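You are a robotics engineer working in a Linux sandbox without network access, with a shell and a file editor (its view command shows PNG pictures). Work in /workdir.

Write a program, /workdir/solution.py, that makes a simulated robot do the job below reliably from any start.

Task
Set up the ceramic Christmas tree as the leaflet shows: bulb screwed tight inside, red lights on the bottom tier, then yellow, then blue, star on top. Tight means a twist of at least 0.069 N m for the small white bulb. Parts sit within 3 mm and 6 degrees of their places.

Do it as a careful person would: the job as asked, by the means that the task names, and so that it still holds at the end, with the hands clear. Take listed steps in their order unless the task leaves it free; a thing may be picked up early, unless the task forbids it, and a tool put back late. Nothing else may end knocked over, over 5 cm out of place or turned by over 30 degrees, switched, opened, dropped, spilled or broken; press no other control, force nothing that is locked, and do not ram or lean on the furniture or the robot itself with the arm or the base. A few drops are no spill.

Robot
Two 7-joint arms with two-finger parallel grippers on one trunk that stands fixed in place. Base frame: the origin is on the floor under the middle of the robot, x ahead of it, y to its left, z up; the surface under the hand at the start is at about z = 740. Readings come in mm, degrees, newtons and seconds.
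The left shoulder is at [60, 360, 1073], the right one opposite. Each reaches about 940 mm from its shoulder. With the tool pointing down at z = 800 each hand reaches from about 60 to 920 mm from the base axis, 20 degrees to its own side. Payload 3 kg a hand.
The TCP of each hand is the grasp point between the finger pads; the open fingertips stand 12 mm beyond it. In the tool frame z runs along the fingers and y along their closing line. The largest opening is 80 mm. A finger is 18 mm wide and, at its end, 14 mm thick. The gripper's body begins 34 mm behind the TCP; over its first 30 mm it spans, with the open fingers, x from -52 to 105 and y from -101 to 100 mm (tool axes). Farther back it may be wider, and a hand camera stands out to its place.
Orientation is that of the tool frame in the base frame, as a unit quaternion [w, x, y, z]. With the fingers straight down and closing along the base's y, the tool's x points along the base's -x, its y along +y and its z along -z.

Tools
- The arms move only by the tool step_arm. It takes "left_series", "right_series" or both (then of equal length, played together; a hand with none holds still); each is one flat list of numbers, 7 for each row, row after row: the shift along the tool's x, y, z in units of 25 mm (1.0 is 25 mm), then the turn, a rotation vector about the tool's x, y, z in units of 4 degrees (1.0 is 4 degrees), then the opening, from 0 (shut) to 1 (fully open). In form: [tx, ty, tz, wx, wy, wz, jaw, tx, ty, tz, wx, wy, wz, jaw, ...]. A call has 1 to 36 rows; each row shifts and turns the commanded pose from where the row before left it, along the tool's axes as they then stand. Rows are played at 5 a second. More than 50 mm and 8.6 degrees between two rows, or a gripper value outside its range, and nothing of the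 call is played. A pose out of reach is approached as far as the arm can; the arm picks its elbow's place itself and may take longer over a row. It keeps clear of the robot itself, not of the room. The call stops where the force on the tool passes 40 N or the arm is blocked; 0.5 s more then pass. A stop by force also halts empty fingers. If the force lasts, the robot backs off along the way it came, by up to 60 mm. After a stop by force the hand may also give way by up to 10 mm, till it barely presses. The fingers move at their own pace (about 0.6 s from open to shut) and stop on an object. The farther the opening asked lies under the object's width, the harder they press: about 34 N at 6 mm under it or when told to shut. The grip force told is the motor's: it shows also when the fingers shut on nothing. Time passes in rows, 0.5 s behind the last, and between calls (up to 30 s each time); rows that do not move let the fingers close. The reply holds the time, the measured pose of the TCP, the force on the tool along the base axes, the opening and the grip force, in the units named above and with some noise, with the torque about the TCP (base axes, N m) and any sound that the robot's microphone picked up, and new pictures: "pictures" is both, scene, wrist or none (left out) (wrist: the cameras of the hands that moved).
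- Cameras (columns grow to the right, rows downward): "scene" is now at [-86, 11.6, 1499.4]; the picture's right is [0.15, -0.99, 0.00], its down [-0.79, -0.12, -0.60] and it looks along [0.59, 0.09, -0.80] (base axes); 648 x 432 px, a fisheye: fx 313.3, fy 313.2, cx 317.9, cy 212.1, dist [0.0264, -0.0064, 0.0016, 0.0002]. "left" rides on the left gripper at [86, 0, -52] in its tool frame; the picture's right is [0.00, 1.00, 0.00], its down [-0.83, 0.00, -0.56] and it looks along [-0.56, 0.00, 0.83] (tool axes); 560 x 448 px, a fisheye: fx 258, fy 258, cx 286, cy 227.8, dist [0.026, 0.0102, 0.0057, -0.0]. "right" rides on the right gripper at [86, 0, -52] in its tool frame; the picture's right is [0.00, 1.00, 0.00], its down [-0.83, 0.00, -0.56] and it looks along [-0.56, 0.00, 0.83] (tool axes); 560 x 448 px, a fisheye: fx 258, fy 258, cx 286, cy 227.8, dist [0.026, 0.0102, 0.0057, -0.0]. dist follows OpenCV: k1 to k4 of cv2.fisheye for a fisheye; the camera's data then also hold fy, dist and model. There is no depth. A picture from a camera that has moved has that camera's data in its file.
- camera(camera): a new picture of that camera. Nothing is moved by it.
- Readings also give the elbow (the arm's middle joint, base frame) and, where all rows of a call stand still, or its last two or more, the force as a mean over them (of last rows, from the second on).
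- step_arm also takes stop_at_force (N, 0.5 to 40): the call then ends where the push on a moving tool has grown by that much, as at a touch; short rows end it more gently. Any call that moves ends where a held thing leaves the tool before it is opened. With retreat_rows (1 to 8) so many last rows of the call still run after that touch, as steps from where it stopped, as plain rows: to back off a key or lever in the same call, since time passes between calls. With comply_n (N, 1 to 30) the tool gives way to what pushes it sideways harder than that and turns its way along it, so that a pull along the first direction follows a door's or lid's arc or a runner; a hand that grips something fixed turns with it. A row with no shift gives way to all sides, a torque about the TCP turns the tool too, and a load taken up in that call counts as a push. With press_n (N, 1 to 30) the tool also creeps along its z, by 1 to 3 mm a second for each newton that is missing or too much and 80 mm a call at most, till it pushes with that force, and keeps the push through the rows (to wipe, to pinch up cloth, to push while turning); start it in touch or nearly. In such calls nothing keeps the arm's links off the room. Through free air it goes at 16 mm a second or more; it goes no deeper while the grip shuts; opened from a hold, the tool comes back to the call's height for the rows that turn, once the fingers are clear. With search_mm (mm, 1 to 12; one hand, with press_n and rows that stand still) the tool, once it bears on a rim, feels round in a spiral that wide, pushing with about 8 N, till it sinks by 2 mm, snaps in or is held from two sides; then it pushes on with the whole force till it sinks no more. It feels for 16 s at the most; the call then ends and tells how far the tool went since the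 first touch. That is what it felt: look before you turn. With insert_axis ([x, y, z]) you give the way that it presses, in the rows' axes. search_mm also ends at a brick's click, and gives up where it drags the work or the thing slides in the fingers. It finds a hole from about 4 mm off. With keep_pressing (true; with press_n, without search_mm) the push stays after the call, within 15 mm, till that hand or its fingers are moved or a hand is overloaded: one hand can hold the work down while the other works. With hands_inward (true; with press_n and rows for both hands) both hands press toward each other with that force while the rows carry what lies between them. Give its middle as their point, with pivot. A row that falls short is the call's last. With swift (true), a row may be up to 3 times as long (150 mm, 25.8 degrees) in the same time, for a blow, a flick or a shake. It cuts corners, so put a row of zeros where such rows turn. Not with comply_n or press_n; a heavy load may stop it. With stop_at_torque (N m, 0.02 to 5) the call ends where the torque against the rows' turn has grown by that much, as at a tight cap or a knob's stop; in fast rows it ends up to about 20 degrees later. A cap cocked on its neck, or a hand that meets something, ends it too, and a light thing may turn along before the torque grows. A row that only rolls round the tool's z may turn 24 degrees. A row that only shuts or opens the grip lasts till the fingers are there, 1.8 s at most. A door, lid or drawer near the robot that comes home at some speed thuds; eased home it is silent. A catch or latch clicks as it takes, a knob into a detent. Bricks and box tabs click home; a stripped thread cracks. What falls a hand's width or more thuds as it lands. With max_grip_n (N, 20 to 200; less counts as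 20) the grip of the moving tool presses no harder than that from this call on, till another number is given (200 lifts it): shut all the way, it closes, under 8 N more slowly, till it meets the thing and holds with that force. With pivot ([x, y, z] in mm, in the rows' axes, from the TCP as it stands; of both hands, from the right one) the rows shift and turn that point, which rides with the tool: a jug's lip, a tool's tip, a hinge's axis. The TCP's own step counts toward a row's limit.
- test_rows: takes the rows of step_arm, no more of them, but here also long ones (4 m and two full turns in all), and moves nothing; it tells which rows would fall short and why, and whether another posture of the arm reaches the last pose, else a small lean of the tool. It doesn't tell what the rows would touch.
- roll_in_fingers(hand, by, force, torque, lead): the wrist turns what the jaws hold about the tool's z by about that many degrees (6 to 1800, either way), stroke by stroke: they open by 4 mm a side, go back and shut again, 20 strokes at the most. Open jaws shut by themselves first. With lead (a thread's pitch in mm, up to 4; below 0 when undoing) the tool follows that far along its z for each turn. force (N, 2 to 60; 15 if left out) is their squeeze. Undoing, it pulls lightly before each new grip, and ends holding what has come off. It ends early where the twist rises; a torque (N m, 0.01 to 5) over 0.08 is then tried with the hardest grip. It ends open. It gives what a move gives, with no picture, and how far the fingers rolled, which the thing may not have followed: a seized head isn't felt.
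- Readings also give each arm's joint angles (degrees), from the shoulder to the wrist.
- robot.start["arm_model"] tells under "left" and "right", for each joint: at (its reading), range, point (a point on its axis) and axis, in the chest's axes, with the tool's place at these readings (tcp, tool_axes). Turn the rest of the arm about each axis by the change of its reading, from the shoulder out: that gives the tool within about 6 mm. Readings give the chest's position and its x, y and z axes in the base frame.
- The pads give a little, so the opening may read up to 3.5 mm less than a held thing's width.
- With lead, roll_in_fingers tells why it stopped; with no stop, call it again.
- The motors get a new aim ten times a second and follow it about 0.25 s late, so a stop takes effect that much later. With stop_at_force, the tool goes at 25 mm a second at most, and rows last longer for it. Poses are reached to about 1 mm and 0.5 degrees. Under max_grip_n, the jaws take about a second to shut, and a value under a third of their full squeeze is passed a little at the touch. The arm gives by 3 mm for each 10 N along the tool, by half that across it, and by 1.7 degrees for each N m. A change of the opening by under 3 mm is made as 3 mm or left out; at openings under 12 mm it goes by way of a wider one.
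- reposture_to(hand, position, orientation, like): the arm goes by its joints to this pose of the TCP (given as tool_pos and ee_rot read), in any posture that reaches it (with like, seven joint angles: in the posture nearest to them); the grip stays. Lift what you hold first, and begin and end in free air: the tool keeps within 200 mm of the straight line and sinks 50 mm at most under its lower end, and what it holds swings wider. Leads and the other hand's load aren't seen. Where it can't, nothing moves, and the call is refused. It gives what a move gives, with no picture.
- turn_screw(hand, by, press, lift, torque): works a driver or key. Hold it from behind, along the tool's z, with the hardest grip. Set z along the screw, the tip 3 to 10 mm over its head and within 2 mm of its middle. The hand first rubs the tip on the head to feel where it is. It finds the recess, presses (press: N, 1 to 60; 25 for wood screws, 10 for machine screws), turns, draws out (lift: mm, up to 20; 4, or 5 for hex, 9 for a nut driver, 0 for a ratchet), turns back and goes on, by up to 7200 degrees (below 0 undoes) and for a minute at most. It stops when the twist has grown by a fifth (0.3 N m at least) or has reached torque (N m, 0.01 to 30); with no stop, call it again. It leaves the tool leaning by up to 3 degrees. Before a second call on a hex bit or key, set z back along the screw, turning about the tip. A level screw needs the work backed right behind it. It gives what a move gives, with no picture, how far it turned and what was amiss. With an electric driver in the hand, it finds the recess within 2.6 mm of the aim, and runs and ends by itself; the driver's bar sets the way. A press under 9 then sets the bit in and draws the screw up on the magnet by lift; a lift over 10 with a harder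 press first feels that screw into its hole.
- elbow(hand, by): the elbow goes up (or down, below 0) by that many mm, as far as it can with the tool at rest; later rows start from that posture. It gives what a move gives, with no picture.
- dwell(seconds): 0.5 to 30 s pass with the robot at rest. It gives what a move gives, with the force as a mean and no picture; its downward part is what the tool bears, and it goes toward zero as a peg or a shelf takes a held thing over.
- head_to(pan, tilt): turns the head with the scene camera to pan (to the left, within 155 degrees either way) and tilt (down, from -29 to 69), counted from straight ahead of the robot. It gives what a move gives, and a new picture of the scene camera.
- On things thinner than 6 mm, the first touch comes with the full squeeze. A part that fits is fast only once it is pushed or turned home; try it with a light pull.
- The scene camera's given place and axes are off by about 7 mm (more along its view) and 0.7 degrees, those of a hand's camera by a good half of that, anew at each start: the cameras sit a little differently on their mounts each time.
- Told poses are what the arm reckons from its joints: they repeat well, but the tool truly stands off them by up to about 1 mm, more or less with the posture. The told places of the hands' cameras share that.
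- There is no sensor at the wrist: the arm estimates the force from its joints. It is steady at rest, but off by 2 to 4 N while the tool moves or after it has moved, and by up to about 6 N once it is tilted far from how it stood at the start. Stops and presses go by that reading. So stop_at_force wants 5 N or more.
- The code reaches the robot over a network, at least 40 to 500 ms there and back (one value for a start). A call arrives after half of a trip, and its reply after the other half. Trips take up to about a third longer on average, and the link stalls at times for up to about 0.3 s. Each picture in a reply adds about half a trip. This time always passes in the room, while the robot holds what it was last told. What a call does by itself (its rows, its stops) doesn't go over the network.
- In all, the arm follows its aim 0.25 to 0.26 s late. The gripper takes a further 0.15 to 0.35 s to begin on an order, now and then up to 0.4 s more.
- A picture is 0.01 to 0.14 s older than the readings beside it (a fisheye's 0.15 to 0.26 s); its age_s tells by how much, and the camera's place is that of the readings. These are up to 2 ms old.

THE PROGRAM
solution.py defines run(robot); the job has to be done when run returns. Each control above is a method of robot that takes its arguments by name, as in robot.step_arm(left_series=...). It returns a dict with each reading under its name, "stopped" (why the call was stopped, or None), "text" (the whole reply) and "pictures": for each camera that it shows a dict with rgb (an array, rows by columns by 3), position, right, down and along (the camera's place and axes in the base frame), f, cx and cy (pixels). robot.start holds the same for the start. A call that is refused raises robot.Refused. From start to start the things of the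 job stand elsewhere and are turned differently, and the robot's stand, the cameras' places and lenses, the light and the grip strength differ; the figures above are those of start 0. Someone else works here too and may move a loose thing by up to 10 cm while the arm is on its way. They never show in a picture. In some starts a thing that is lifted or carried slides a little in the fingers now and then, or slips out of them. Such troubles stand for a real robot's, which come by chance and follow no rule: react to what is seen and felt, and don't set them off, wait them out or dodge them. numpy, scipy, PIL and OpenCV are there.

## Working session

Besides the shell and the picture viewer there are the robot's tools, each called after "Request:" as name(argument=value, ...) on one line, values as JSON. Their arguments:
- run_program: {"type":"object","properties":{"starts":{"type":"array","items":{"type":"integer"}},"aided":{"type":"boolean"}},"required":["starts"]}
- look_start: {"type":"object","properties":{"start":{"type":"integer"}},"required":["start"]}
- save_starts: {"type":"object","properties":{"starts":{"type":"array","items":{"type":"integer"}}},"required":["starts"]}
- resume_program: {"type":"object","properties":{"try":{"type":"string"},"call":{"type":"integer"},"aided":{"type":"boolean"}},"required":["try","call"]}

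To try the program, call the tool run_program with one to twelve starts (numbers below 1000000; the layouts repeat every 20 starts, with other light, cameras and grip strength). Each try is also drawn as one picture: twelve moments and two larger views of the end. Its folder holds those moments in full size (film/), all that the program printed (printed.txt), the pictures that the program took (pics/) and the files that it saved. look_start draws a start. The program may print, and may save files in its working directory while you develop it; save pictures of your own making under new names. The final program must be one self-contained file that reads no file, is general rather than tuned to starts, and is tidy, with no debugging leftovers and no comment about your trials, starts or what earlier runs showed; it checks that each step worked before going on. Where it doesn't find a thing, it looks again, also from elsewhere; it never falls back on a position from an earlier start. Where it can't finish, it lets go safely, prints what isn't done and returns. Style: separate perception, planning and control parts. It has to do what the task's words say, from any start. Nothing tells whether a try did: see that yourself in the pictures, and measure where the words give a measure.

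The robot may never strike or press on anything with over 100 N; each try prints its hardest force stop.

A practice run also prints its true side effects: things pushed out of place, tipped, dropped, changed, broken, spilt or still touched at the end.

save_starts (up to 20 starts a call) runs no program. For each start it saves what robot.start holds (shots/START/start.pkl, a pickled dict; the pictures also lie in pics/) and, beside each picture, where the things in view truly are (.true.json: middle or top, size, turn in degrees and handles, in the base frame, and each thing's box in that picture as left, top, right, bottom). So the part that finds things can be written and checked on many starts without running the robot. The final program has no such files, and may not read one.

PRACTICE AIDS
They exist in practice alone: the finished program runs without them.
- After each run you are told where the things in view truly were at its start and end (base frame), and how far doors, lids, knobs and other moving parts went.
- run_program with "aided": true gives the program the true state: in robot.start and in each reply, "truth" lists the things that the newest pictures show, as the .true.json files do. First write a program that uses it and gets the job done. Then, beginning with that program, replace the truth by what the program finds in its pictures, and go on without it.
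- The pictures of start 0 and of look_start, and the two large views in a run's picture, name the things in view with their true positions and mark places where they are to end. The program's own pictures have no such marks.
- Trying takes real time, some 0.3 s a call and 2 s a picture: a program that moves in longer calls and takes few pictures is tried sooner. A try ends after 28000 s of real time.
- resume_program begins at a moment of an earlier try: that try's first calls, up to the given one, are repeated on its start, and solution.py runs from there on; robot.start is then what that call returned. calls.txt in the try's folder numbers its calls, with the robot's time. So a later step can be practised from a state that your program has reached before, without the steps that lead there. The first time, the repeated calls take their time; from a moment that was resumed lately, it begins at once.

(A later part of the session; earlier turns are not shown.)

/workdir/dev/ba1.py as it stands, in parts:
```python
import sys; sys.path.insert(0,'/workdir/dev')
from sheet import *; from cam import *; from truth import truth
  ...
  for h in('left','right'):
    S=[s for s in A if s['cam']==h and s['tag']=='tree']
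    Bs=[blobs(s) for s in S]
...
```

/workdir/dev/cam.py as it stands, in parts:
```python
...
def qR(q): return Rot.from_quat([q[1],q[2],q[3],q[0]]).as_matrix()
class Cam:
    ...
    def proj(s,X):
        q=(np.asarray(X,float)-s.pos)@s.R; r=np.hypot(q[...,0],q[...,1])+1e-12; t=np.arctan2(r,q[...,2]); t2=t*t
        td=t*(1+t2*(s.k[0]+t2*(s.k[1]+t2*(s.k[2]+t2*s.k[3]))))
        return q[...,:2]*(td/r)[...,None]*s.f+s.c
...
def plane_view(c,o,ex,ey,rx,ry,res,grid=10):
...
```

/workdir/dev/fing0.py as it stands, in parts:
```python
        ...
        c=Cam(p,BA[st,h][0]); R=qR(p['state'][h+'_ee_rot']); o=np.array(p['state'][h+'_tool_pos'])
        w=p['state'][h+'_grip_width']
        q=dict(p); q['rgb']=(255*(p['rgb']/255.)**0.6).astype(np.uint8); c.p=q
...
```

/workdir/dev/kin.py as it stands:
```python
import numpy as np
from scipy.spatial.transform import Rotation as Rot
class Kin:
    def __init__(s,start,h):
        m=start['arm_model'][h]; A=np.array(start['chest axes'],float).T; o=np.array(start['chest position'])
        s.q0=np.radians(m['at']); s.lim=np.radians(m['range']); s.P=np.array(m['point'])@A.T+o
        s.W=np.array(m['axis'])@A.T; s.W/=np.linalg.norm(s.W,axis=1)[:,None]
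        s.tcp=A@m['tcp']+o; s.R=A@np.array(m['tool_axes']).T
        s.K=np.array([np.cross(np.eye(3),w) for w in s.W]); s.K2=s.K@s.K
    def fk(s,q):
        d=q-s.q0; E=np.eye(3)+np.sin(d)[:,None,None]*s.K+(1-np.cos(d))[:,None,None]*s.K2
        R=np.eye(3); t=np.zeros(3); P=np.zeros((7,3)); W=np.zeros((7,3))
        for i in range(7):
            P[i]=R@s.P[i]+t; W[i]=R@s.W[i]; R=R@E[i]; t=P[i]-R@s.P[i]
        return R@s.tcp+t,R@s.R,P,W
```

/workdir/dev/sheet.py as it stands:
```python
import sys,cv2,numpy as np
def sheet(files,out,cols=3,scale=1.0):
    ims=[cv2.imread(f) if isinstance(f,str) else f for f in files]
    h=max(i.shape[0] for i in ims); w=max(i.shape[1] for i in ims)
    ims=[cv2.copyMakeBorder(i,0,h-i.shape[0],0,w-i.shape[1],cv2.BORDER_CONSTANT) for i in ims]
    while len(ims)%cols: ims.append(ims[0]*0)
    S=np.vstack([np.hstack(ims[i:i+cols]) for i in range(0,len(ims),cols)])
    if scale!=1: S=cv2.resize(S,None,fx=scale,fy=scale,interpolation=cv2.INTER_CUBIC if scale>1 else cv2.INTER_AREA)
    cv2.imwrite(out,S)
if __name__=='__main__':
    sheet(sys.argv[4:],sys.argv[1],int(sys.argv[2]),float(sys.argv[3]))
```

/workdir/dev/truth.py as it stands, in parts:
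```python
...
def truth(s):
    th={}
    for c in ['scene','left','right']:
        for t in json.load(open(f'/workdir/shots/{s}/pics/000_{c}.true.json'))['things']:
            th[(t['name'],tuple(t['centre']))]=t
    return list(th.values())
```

```bash
cd /workdir; python3 -c "
import sys; sys.path.insert(0,'dev')
from cam import *
from kin import *
np.set_printoptions(suppress=True,linewidth=200)
for st,h in ((6,'left'),(17,'left'),(17,'right')):
    A=pickle.load(open(f'runs/013_start{st}/shots.pkl','rb'))
    K=Kin(pickle.load(open(f'shots/{st}/start.pkl','rb')),h)
    M=np.array([[0,1,0],[-.8259,0,-.5639],[-.5639,0,.8259]]).T
    print(st,h)
    for p in A[::2]:
        if p['cam']!=h: continue
        R=qR(p['state'][h+'_ee_rot']); o=np.array(p['state'][h+'_tool_pos'])
        q=np.radians(p['state'][h+'_joint angles'])
        f=K.fk(q)
        print(o.round(0),'cam-tool',(p['position']-o-R@[86,0,-52]).round(1),'fk-tool',(f[0]-o).round(1),np.degrees(Rot.from_matrix(f[1]@R.T).as_rotvec()).round(2),np.degrees(Rot.from_matrix(Cam(p).R@M.T@R.T).as_rotvec()).round(2))
"
```

```text
6 left
[ 431.  231. 1050.] cam-tool [-0.1  1.1  0.4] fk-tool [ 0.5 -0.1  0.6] [-0.11 -0.09  0.02] [-0.07  0.07  0.07]
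[ 431.  231. 1050.] cam-tool [-0.1  1.1  0.4] fk-tool [ 0.5 -0.1  0.6] [-0.11 -0.09  0.02] [-0.07  0.07  0.07]
[ 659.  206. 1006.] cam-tool [ 0.4  1.2 -0. ] fk-tool [ 0.  -0.5 -0.3] [-0.    0.04 -0.21] [-0.08  0.04 -0.1 ]
[ 573.  176. 1040.] cam-tool [0.1 0.8 0.2] fk-tool [-0.  -0.5 -0.1] [ 0.03  0.01 -0.06] [-0.05  0.06 -0.04]
[ 573.  175. 1040.] cam-tool [0.1 0.9 0.1] fk-tool [ 0.4 -1.   1. ] [-0.02 -0.1  -0.18] [-0.08  0.08 -0.06]
[600. 218. 999.] cam-tool [0.1 1.3 0.1] fk-tool [0.4 0.3 0.4] [ 0.01 -0.06 -0.02] [-0.02  0.03 -0.01]
[537. 240. 996.] cam-tool [-0.   1.3 -0.2] fk-tool [-0.  -0.2  0.4] [ 0.05 -0.04 -0.08] [ 0.02  0.05 -0.04]
[ 654.  188. 1005.] cam-tool [0.4 1.5 0.1] fk-tool [0.7 0.1 0.8] [-0.04 -0.13 -0.03] [ 0.01  0.02 -0.07]
[ 606.  267. 1041.] cam-tool [0.3 1.1 0.3] fk-tool [0.2 0.3 0.2] [0.1  0.02 0.03] [ 0.12  0.03 -0.03]
[ 606.  268. 1041.] cam-tool [0.1 1.3 0.1] fk-tool [0.2 0.1 0.2] [-0.02 -0.05  0.08] [0.06 0.02 0.04]
[654. 248. 999.] cam-tool [0.5 1.5 0.2] fk-tool [0.3 0.2 0.1] [ 0.09  0.03 -0.  ] [ 0.16 -0.03  0.  ]
[665. 315. 996.] cam-tool [0.7 1.2 0.1] fk-tool [ 0.4  0.2 -0.1] [0.06 0.08 0.03] [ 0.12 -0.01 -0.04]
[ 546.  469. 1061.] cam-tool [0.3 0.8 0.6] fk-tool [ 0.7  0.5 -0. ] [0.07 0.01 0.07] [0.02 0.12 0.09]
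[ 606.  468. 1100.] cam-tool [ 0.4  1.3 -0. ] fk-tool [ 0.4 -0.2 -0.1] [-0.02  0.04 -0.08] [ 0.06  0.03 -0.1 ]
17 left
[ 431.  230. 1050.] cam-tool [-1.1  0.4  0.3] fk-tool [ 0.3 -0.2 -0.1] [-0.02 -0.   -0.07] [ 0.03  0.24 -0.09]
[ 431.  230. 1050.] cam-tool [-1.1  0.3  0.3] fk-tool [ 0.3 -0.3 -0.1] [-0.02 -0.   -0.07] [ 0.03  0.24 -0.09]
[ 612.  207. 1007.] cam-tool [-1.2  0.1  0.1] fk-tool [0.7 0.4 0. ] [-0.06 -0.08  0.12] [-0.12  0.24  0.  ]
[ 526.  176. 1040.] cam-tool [-1.   0.3  0.4] fk-tool [0.2 0.2 0.4] [ 0.01  0.05 -0.09] [-0.03  0.33 -0.09]
[ 526.  176. 1040.] cam-tool [-1.   0.2 -0.1] fk-tool [ 0.3 -0.3  0.1] [-0.02 -0.04  0.01] [-0.05  0.19 -0.  ]
[552. 219. 999.] cam-tool [-1.4  0.3  0.1] fk-tool [ 0.2 -0.6  0.7] [ 0.01 -0.1  -0.11] [ 0.04  0.24 -0.08]
[490. 242. 996.] cam-tool [-1.1  0.7  0.1] fk-tool [0.2 0.3 0.4] [-0.01  0.   -0.02] [ 0.06  0.28 -0.1 ]
[ 606.  189. 1005.] cam-tool [-0.9  0.6  0.4] fk-tool [-0.   0.   0.1] [0.07 0.06 0.04] [ 0.15  0.24 -0.03]
[ 560.  268. 1040.] cam-tool [-0.8  1.   0.1] fk-tool [ 0.2 -0.4 -0.1] [ 0.06 -0.03 -0.13] [ 0.12  0.15 -0.08]
[ 560.  268. 1040.] cam-tool [-1.2  0.7  0. ] fk-tool [ 0.1 -0.4 -0.3] [ 0.02  0.04 -0.04] [ 0.07  0.19 -0.07]
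[ 606.  250. 1000.] cam-tool [-0.5  0.6  0.2] fk-tool [ 0.2 -0.3 -0.1] [0.01 0.12 0.05] [0.1  0.22 0.03]
[618. 315. 996.] cam-tool [-0.9  0.8  0.1] fk-tool [ 0.3 -0.7  0.6] [-0.01 -0.03 -0.08] [ 0.08  0.16 -0.04]
[ 541.  378. 1060.] cam-tool [-1.2  0.5  0.2] fk-tool [ 0.1 -0.6  0.3] [ 0.01 -0.03 -0.11] [ 0.02  0.2  -0.14]
[ 602.  378. 1100.] cam-tool [-0.9  0.6 -0.3] fk-tool [ 0.3 -0.  -0.3] [-0.02 -0.01  0.04] [ 0.08  0.17 -0.06]
17 right
[ 430. -230. 1050.] cam-tool [-0.4  0.3 -0.3] fk-tool [-0.2 -0.1 -0.2] [-0.03  0.04 -0.02] [-0.07  0.26  0.01]
[ 430. -230. 1050.] cam-tool [-0.4  0.3 -0.3] fk-tool [-0.2 -0.1 -0.2] [-0.03  0.04 -0.02] [-0.07  0.26  0.01]
[551. 218. 998.] cam-tool [-0.6  0.  -0.3] fk-tool [ 0.7 -0.8 -0.8] [-0.04  0.03 -0.  ] [0.07 0.31 0.03]
[490. 242. 996.] cam-tool [-0.4  0.2 -0.4] fk-tool [-0.6  0.3  0.1] [0.05 0.04 0.03] [ 0.05  0.25 -0.09]
[553. 185. 999.] cam-tool [-0.9  0.  -0.1] fk-tool [ 0.2 -0.3  0.5] [ 0.08  0.03 -0.09] [ 0.01  0.31 -0.09]
[490. 162. 996.] cam-tool [-0.6 -0.2 -0.6] fk-tool [ 0.3 -0.3 -0.3] [ 0.07  0.07 -0.05] [ 0.06  0.3  -0.06]
[574. 159. 999.] cam-tool [-0.7 -0.3  0. ] fk-tool [ 0.9 -0.6  1. ] [ 0.07 -0.13 -0.14] [-0.1   0.18 -0.08]
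[541. 102. 996.] cam-tool [-0.7 -0.5 -0.6] fk-tool [-0.6  0.4 -0.1] [0.09 0.09 0.04] [-0.03  0.26 -0.05]
[607. 153. 998.] cam-tool [-0.4 -0.3 -0.4] fk-tool [-0.3  0.1 -0.2] [-0.1   0.01 -0.02] [-0.2   0.15 -0.1 ]
[617.  89. 996.] cam-tool [-0.2 -0.4 -0.5] fk-tool [ 0.1 -0.1 -0.3] [ 0.03  0.06 -0.08] [-0.13  0.17 -0.1 ]
[ 643. -372.  869.] cam-tool [-0.5 -0.3 -0.3] fk-tool [ 0.4 -1.3  0.8] [ 0.07 -0.11 -0.12] [ 0.05  0.25 -0.01]
[ 628. -395.  863.] cam-tool [-0.2 -0.2 -0.6] fk-tool [-0.2 -0.2 -0. ] [-0.02  0.01  0.11] [-0.05  0.23 -0.  ]
[ 653. -382.  870.] cam-tool [-0.4 -0.4 -0.7] fk-tool [-0.1 -0.2 -0.1] [ 0.05 -0.01 -0.03] [-0.08  0.14 -0.05]
[530.  -1. 942.] cam-tool [-0.9 -0.1 -0.1] fk-tool [-0.1 -0.3  0. ] [-0.03 -0.05 -0.06] [-0.06  0.19 -0.1 ]
[397. -76. 891.] cam-tool [-0.4 -0.  -0.6] fk-tool [-0.6 -0.1 -0.5] [-0.02  0.13  0.1 ] [-0.09  0.27  0.06]
[ 543. -192. 1060.] cam-tool [-0.5  0.3  0.1] fk-tool [-0.1  0.  -0.3] [-0.02  0.04 -0.09] [-0.04  0.31 -0.06]
```

```bash
cd /workdir; cat >> dev/cam.py <<'E'
MOUNT_R=np.array([[0,1,0],[-.8262,0,-.5634],[-.5634,0,.8262]]).T; MOUNT_P=np.array([86.,0,-52])
def tooled(p):
    """picture with the camera pose derived from the told tool pose"""
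    h=p['cam']; R=qR(p['state'][h+'_ee_rot']); o=np.array(p['state'][h+'_tool_pos']); q=dict(p); C=R@MOUNT_R
    q.update(position=o+R@MOUNT_P,right=C[:,0],down=C[:,1],along=C[:,2]); return q
def intool(p):
    q=dict(p); C=MOUNT_R
    q.update(position=MOUNT_P,right=C[:,0],down=C[:,1],along=C[:,2]); return q
E
sed -e "s/S=\[s for s in A if s\['cam'\]==h and s\['tag'\]=='tree'\]/S=[tooled(s) for s in A if s['cam']==h and s['tag'] in('tree','tray','base')]/; s/ba1.pkl/ba2.pkl/" dev/ba1.py > dev/ba2.py; python3 dev/ba2.py
cat > dev/fing1.py <<'E'
import sys; sys.path.insert(0,'/workdir/dev')
from sheet import *; from cam import *
from scipy.optimize import least_squares
from scipy import ndimage as ni
np.set_printoptions(suppress=True,linewidth=200)
BA=pickle.load(open('dev/ba2.pkl','rb'))
# edges: (a,b,polarity dir) in finger frame (x, y from inner face, z)
def edges(m):
    xf,yp,yo,zt,zb,ys0,ys1,yu,xb,zh=m
    return [((xf,yp,-4),(xf,yp,7),(0,1,0)),((xf,yo,-4),(xf,yo,7),(0,-1,0)),((xf,2,zt),(xf,8,zt),(0,0,1)),
            ((xf,ys0,-9),(xf,ys1,-20),(0,-1,0)),((xf,yu,-24),(xf,yu,-29),(0,-1,0)),((xb,1.5,zb),(xb,7,zb),(-1,0,0))]
M0=np.array([9,9.5,14.6,9.5,-6,17.6,25.2,26.7,-9,0])
def pts(m,w,n=6):
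    P=[];N=[];T=[]
    for a,b,nn in edges(m):
        for sg in(1,-1):
            t=np.linspace(0,1,n)[:,None]; X=np.array(a)*(1-t)+np.array(b)*t+[0,w/2,0]; f=np.array([1,sg,1])
            P.append(X*f); N.append(np.tile(np.array(nn)*f,(n,1))); T.append(np.tile((np.array(b)-a)*f,(n,1)))
    return np.vstack(P),np.vstack(N),np.vstack(T)
def normals(c,P,N,T):
    u=c.proj(P); t=c.proj(P+T*0.01)-u; t/=np.linalg.norm(t,axis=1)[:,None]; n=np.c_[-t[:,1],t[:,0]]
    n*=np.sign(((c.proj(P+N*0.1)-u)*n).sum(1))[:,None]; return u,n
def gray(p): return cv2.GaussianBlur(np.sqrt(p['rgb'].astype(np.float32).mean(2)),(0,0),0.7)
D={}
for (st,h),(d,X,t) in BA.items():
    A=[intool(p) for p in pickle.load(open(f'runs/013_start{st}/shots.pkl','rb')) if p['tag']=='jaw' and p['cam']==h][1:]
    for p in A: p['g']=gray(p); p['w']=p['state'][h+'_grip_width']
    D[st,h]=A
def measure(p,m,d,r):
    c=Cam(p,d); u,n=normals(c,*pts(m,p['w'])); s=np.arange(-r,r+.01,.25)
    Q=u[:,None]+s[None,:,None]*n[:,None]
    v=ni.map_coordinates(p['g'],[Q[...,1],Q[...,0]],order=3); g=np.gradient(v,axis=1); g=ni.gaussian_filter1d(g,2,axis=1)
    k=np.clip(g.argmax(1),1,len(s)-2); i=np.arange(len(k)); a,b,cc=g[i,k-1],g[i,k],g[i,k+1]
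    off=s[k]+0.25*np.clip(0.5*(a-cc)/(a-2*b+cc-1e-9),-1,1)
    return u+off[:,None]*n,n,b>0.08
keys=list(D); ds=np.array([BA[k][0] for k in keys]); d0=ds.copy(); m=M0.copy()
for r in (7,5,3,2,2):
    obs=[[measure(p,m,d,r) for p in D[k]] for k,d in zip(keys,ds)]
    def res1(k,i,d,m):
        return np.concatenate([((Cam(p,d).proj(pts(m,p['w'])[0])-u)*n).sum(1)*ok/0.3 for p,(u,n,ok) in zip(D[k],obs[i])])
    def res(x):
        m=x[:10]; d=x[10:].reshape(-1,6)
        return np.concatenate([res1(k,i,d[i],m) for i,k in enumerate(keys)]+[((d-d0)/[.6,.6,2.5,.1,.1,.15]).ravel(),(m-M0)/3])
    R=least_squares(res,np.r_[m,ds.ravel()],loss='soft_l1',max_nfev=8); m=R.x[:10]; ds=R.x[10:].reshape(-1,6)
    print(r,np.median(abs(R.fun))*.3,m.round(2))
for i,k in enumerate(keys):
    # own fit with zero prior
    r=least_squares(lambda d:np.r_[res1(k,i,d,m),d/[3,3,5,.3,.3,.3]],ds[i],loss='soft_l1')
    p=D[k][0]
    def tcp(d): c=Cam(p,d); return (np.zeros(3)-c.pos)@c.R
    print(k,'BA',d0[i].round(2),'finger',r.x.round(2),'tcp diff(tool)',(MOUNT_R@(tcp(r.x)-tcp(d0[i]))).round(2))
pickle.dump((m,dict(zip(keys,ds))),open('dev/fing1.pkl','wb'))
E
time python3 dev/fing1.py
```

```text
0 left 225 rms 0.38 [-5.26 -1.99  1.92 -0.07  0.15 -0.23] sd [0.28 0.32 0.38 0.06 0.06 0.06] shift [-0.9   2.34 -0.71]
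0 right 188 rms 0.28 [-0.75 -0.4  -2.12  0.09  0.52  0.14] sd [0.18 0.25 0.21 0.04 0.04 0.03] shift [-1.37  1.91  0.08]
6 left 212 rms 0.29 [-5.5   1.81  3.77  0.43  0.12 -0.15] sd [0.19 0.23 0.25 0.05 0.04 0.03] shift [-0.67  1.15 -0.18]
6 right 175 rms 0.28 [-0.42 -2.26  6.1  -0.56  0.11 -0.23] sd [0.17 0.36 0.19 0.06 0.03 0.02] shift [-0.66  1.94  0.45]
11 left 225 rms 0.31 [ 1.48  0.5  -2.87 -0.32 -0.    0.45] sd [0.19 0.22 0.28 0.04 0.04 0.04] shift [-1.93  0.65 -0.82]
11 right 148 rms 0.32 [  2.28  -0.62 -11.3    0.62  -0.13  -0.45] sd [0.39 0.38 1.7  0.08 0.08 0.15] shift [-1.43  0.52 -0.41]
14 left 218 rms 0.31 [ 0.99 -2.72  0.91  0.08  0.05 -0.04] sd [0.19 0.24 0.28 0.05 0.04 0.04] shift [-1.45  0.91 -0.35]
14 right 168 rms 0.30 [-1.49 -0.74  8.86  0.43 -0.38  0.46] sd [0.23 0.34 0.23 0.05 0.05 0.04] shift [-1.01  0.86 -1.49]
17 left 227 rms 0.31 [-0.9   3.02  2.04  0.18  0.37 -0.21] sd [0.18 0.23 0.28 0.04 0.04 0.04] shift [ 0.98  0.33 -1.47]
17 right 176 rms 0.30 [ 0.72  2.05  1.76 -0.05 -0.01 -0.12] sd [0.23 0.38 0.25 0.06 0.04 0.03] shift [ 0.94  0.58 -0.87]
7 0.24281674323049088 [ 9.05  9.3  14.34  9.14 -5.79 17.55 24.91 26.35 -8.9  -0.  ]
5 0.1948536840256932 [ 9.53  9.16 14.18  9.23 -5.83 17.4  24.63 26.03 -7.8  -0.  ]
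3 0.16920713004102528 [10.02  9.2  14.21 10.85 -5.11 18.27 25.33 25.79 -5.33  0.  ]
2 0.16758550640833036 [10.26  9.19 14.2  10.71 -5.16 18.12 25.19 25.72 -5.25 -0.  ]
2 0.16927635488463055 [10.29  9.19 14.2  10.68 -5.17 18.1  25.15 25.72 -5.27  0.  ]
(0, 'left') BA [-5.26 -1.99  1.92 -0.07  0.15 -0.23] finger [-5.53 -1.72  2.88  1.1  -0.01 -0.02] tcp diff(tool) [-0.21  0.69 -2.42]
(0, 'right') BA [-0.75 -0.4  -2.12  0.09  0.52  0.14] finger [ 0.   -0.53 -2.34  1.41  0.42  0.19] tcp diff(tool) [-1.44 -0.53 -1.94]
(6, 'left') BA [-5.5   1.81  3.77  0.43  0.12 -0.15] finger [-5.56  2.08  2.59  1.95  0.09 -0.06] tcp diff(tool) [-1.75  0.17 -1.11]
(6, 'right') BA [-0.42 -2.26  6.1  -0.56  0.11 -0.23] finger [ 0.31 -2.89  6.05  0.4  -0.05 -0.23] tcp diff(tool) [-1.31 -0.5  -1.74]
(11, 'left') BA [ 1.48  0.5  -2.87 -0.32 -0.    0.45] finger [ 1.5   1.13 -1.4   1.16 -0.17  0.3 ] tcp diff(tool) [-0.02  0.15 -3.08]
(11, 'right') BA [  2.28  -0.62 -11.3    0.62  -0.13  -0.45] finger [ 3.03 -0.93 -7.23  2.   -0.3  -0.09] tcp diff(tool) [ 0.72 -0.2  -5.73]
(14, 'left') BA [ 0.99 -2.72  0.91  0.08  0.05 -0.04] finger [ 1.17 -3.12  0.27  1.08 -0.12  0.05] tcp diff(tool) [-1.55  0.16 -1.25]
(14, 'right') BA [-1.49 -0.74  8.86  0.43 -0.38  0.46] finger [-0.73 -0.28  7.44  1.8  -0.45  0.39] tcp diff(tool) [-1.49 -0.7  -0.55]
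(17, 'left') BA [-0.9   3.02  2.04  0.18  0.37 -0.21] finger [-0.68  3.16  1.52  1.49  0.17 -0.14] tcp diff(tool) [-1.36  0.14 -1.41]
(17, 'right') BA [ 0.72  2.05  1.76 -0.05 -0.01 -0.12] finger [ 1.06  2.84  1.26  1.36 -0.18 -0.13] tcp diff(tool) [-0.89 -0.09 -1.18]
real	0m24.738s
user	0m26.604s
sys	0m0.252s
```

```bash
cd /workdir; df -h . | tail -1; cat > dev/geo0.py <<'E'
import sys; sys.path.insert(0,'/workdir/dev')
from sheet import *; from cam import *; from truth import truth
BA=pickle.load(open('dev/ba2.pkl','rb'))
st=0
A=[tooled(p) for p in pickle.load(open(f'runs/013_start{st}/shots.pkl','rb'))]
T=truth(st); print([t for t in T if 'peg' not in t['name']])
star=[t for t in T if 'star' in t['name']][0]; a=np.radians(star['yaw']+90)
ex=np.array([np.cos(a),np.sin(a),0]); ey=np.array([-np.sin(a),np.cos(a),0]); o=np.array(star['centre'])-50*ex+360*ey
def C(p): return Cam(p,BA[st,p['cam']][0])
tr=[p for p in A if p['tag']=='tray']; ss=[p for p in A if p['tag']=='star']
o[2]=763
ims=[plane_view(C(tr[1]),o,-ey,-ex,(100,440),(-150,150),0.4,20)]
ims.append(plane_view(C(tr[3]),o,-ey,-ex,(-440,-100),(-150,150),0.4,20))
o[2]=750
ims+=[plane_view(C(tr[0]),o,-ey,-ex,(100,440),(-150,150),0.4,20),plane_view(C(tr[3]),o,-ey,-ex,(-440,-100),(-150,150),0.4,20)]
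sheet(ims,'dev/a.png',2)
c=np.array(star['centre']); c[2]=749
ims=[plane_view(C(ss[1]),c,-ey,[0,0,-1],(-35,35),(-65,10),0.12,5),plane_view(C(ss[3]),c,ex,[0,0,-1],(-35,35),(-65,10),0.12,5)]
c[2]=765;ims.append(plane_view(C(ss[5]),c,-ey,-ex,(-35,35),(-37,38),0.12,5))
sheet(ims,'dev/b.png',3)
E
python3 dev/geo0.py
```

```text
/dev/vda        252G  1.9G   80G   3% /
[{'name': 'tree base', 'centre': [552.0, -7.0, 770.0], 'size': [124.0, 124.0, 42.0], 'yaw': -117.0, 'tilt': 0, 'foot_top_z': [749.0, 791.0], 'box': [371, 129, 441, 201]}, {'name': 'ceramic tree', 'centre': [494.0, 219.0, 842.0], 'size': [173.0, 176.0, 187.0], 'yaw': 27.0, 'tilt': 0, 'foot_top_z': [749.0, 936.0], 'box': [461, 90, 583, 200]}, {'name': 'orange star', 'centre': [640.0, -330.0, 780.0], 'size': [40.0, 10.0, 56.0], 'yaw': -90.0, 'tilt': 0, 'foot_top_z': [752.0, 808.0], 'box': [211, 211, 233, 229]}, {'name': 'small white bulb', 'centre': [675.0, 197.0, 759.0], 'size': [21.0, 21.0, 47.0], 'yaw': 1.0, 'tilt': 90, 'foot_top_z': [749.0, 770.0], 'box': [468, 220, 478, 234]}]
```

View /workdir/dev/a.png

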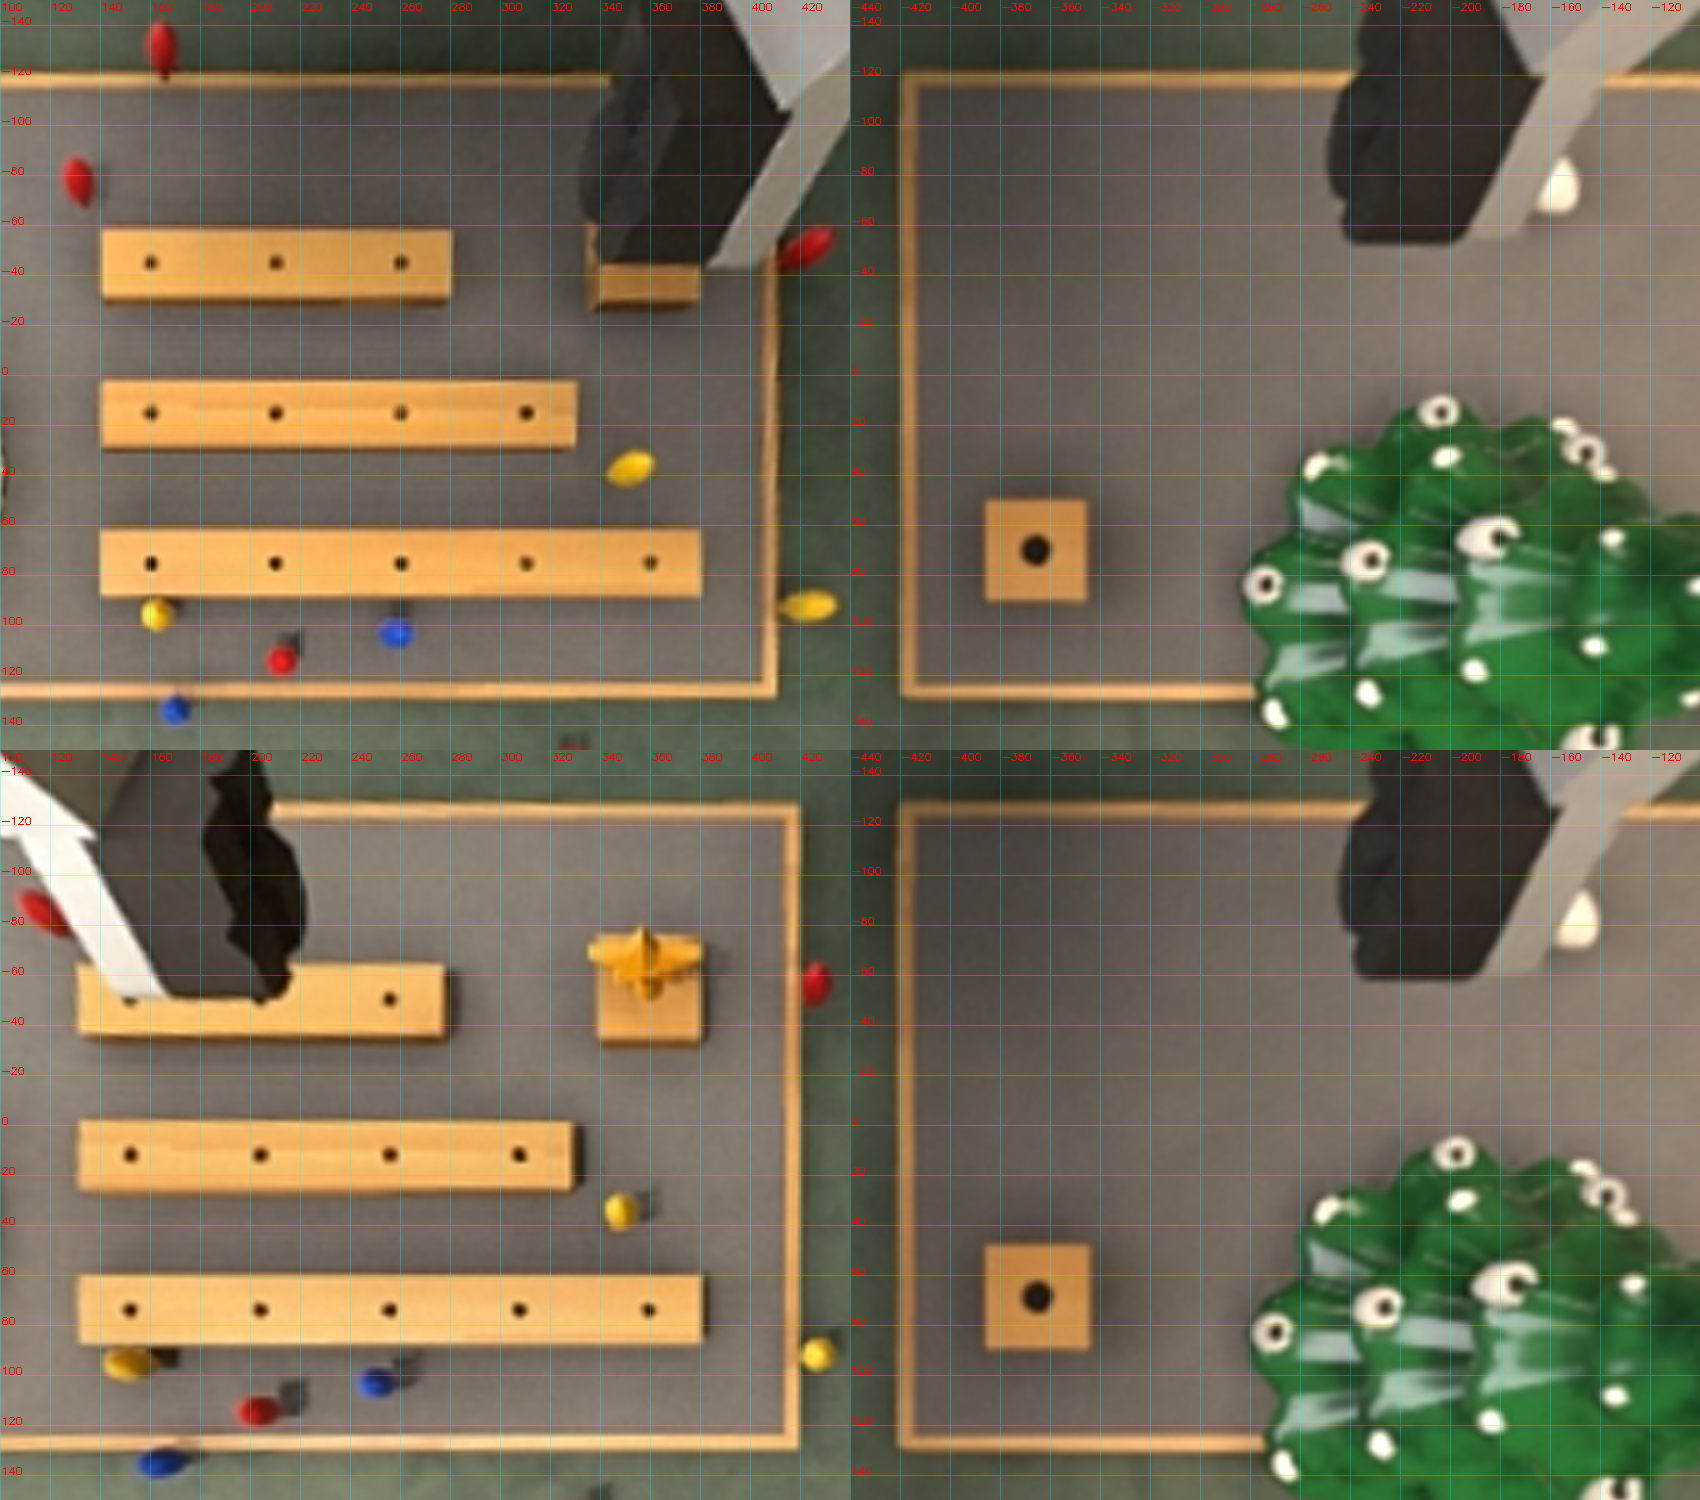

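View /workdir/dev/b.png

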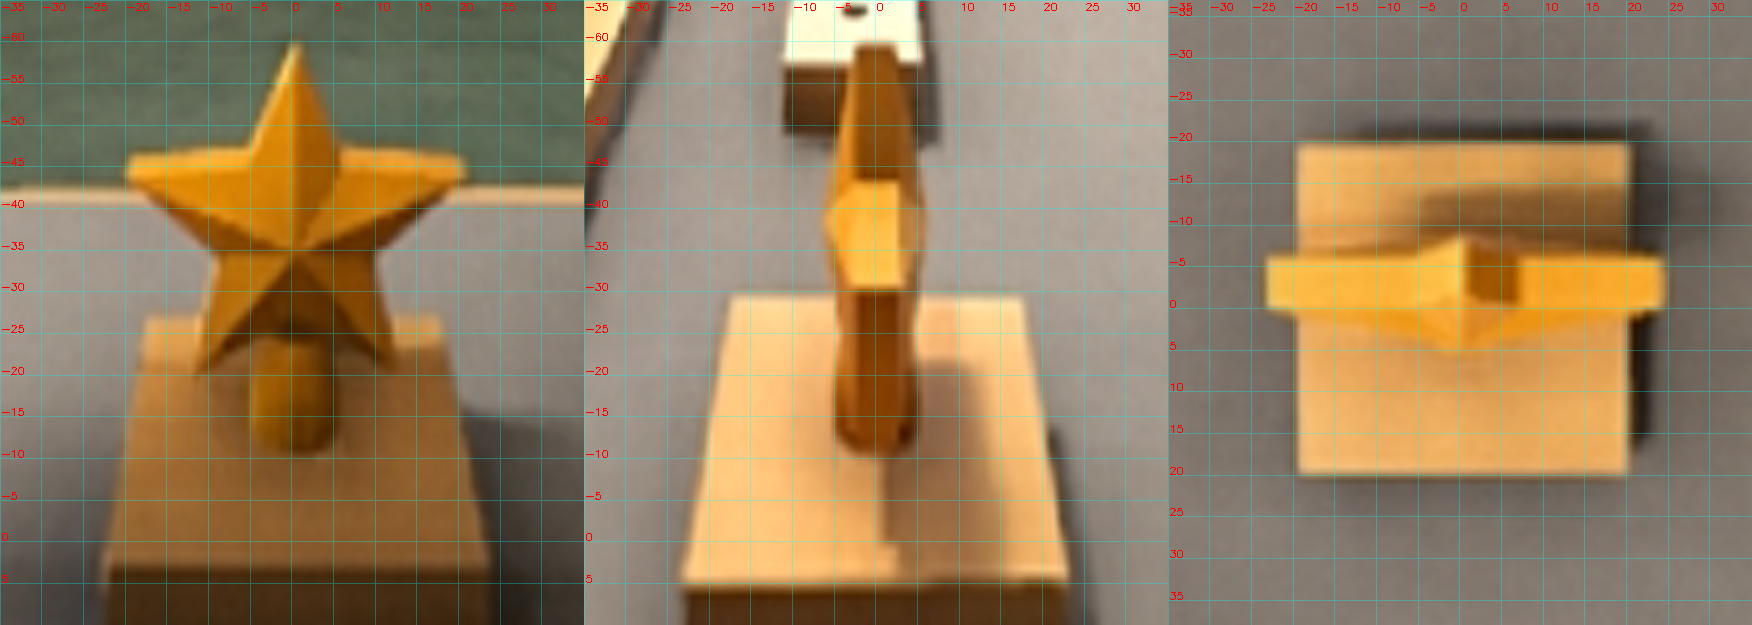

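```bash
cd /workdir; cat > dev/geo1.py <<'E'
import sys; sys.path.insert(0,'/workdir/dev')
from sheet import *; from cam import *; from truth import truth
BA=pickle.load(open('dev/ba2.pkl','rb'))
for r in ('003','004','010','011'):
    A=pickle.load(open(f'runs/{r}_start0/shots.pkl','rb'))
    print(r,[(i,p['cam'][0],np.round(p['position']).astype(int).tolist(),int(np.degrees(np.arcsin(-p['along'][2])))) for i,p in enumerate(A)])
E
python3 dev/geo1.py
```

```text
003 [(0, 'r', [664, -61, 1009], 24), (1, 'r', [718, 0, 1034], 24), (2, 'r', [719, -119, 1034], 24), (3, 'r', [709, -121, 940], 29), (4, 'r', [708, -1, 939], 29), (5, 'r', [452, -7, 929], 55), (6, 'r', [523, -7, 937], 79), (7, 'r', [549, -331, 914], 55), (8, 'r', [397, -201, 890], 55), (9, 'l', [472, 218, 1109], 84), (10, 'l', [359, 219, 1059], 55), (11, 'l', [676, 292, 900], 55)]
004 [(0, 'l', [476, 220, 1059], 85), (1, 'l', [365, 218, 1040], 55), (2, 'l', [282, 220, 999], 34), (3, 'l', [267, 219, 952], 24), (4, 'l', [311, 219, 1034], 44), (5, 'l', [482, 205, 1060], 84), (6, 'l', [404, 128, 1040], 55), (7, 'l', [344, 68, 999], 34), (8, 'l', [323, 48, 905], 14), (9, 'l', [365, 88, 1034], 44), (10, 'l', [494, 200, 1059], 84), (11, 'l', [494, 89, 1041], 55), (12, 'l', [495, 5, 1000], 35), (13, 'l', [495, -23, 905], 15), (14, 'l', [494, 35, 1035], 45), (15, 'l', [482, 232, 1060], 84), (16, 'l', [405, 310, 1040], 55), (17, 'l', [342, 370, 999], 34), (18, 'l', [324, 389, 905], 14), (19, 'l', [366, 350, 1034], 44), (20, 'l', [495, 236, 1060], 84), (21, 'l', [496, 349, 1040], 55), (22, 'l', [508, 232, 1060], 84), (23, 'l', [586, 310, 1040], 55), (24, 'r', [501, -176, 1216], 9), (25, 'r', [501, -176, 1216], 9), (26, 'r', [501, -177, 1216], 9), (27, 'r', [501, -176, 1216], 9), (28, 's', [-86, 12, 1499], 53)]
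010 [(0, 'r', [361, -371, 810], 25), (1, 'r', [381, -392, 810], 25), (2, 'r', [342, -352, 810], 25), (3, 'r', [361, -371, 766], 25), (4, 'r', [361, -371, 766], 25), (5, 'r', [362, -372, 865], 25), (6, 'r', [400, -154, 863], 25), (7, 'r', [441, -153, 854], 25), (8, 'r', [401, -113, 852], 25), (9, 'r', [420, -134, 848], 25), (10, 'r', [421, -134, 832], 25), (11, 'l', [347, 146, 885], 17)]
011 [(0, 'r', [421, -134, 832], 25), (1, 'r', [421, -133, 816], 25), (2, 'r', [421, -133, 816], 25), (3, 'r', [403, -151, 860], 25), (4, 'l', [347, 146, 885], 17)]
```

```bash
cd /workdir; cat > dev/geo1.py <<'E'
import sys; sys.path.insert(0,'/workdir/dev')
from sheet import *; from cam import *; from truth import truth
BA=pickle.load(open('dev/ba2.pkl','rb'))
def side(p,o,rx,ry,res,g=10):
    c=Cam(tooled(p),BA[0,p['cam']][0]); v=np.array(o)-c.pos; v[2]=0; v/=np.linalg.norm(v)
    return plane_view(c,o,[v[1],-v[0],0],[0,0,-1],rx,ry,res,g)
A=pickle.load(open(f'runs/004_start0/shots.pkl','rb'))
o=BA[0,'left'][1][0].copy(); print(o); o[2]=749
ims=[side(A[i],o,(-100,100),(-195,30),0.3) for i in (8,18)]
sheet(ims,'dev/a.png',2)
A=pickle.load(open(f'runs/010_start0/shots.pkl','rb'))
ims=[side(A[3],[434,-302,740],(-15,15),(-40,10),0.08,5)]
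A=pickle.load(open(f'runs/013_start0/shots.pkl','rb')); b=[p for p in A if p['tag']=='base']
ims.append(side(b[2],[552,-7,749],(-70,70),(-75,40),0.2,10))
c=Cam(tooled(b[0]),BA[0,'right'][0]); ims.append(plane_view(c,[552,-7,791],[0,-1,0],[-1,0,0],(-60,60),(-60,60),0.2,10))
A=pickle.load(open(f'runs/003_start0/shots.pkl','rb'))
c=Cam(tooled(A[11]),BA[0,'left'][0]); v=np.array([675,197,759.5])-c.pos; v/=np.linalg.norm(v); ex=np.array([1.,0,0])
ims.append(plane_view(c,[675,197,759.5],ex,np.cross(v,ex),(-30,30),(-20,20),0.1,5))
sheet(ims,'dev/b.png',2)
E
python3 dev/geo1.py
```

```text
[493.33481582 221.38028152 935.68976172]
```

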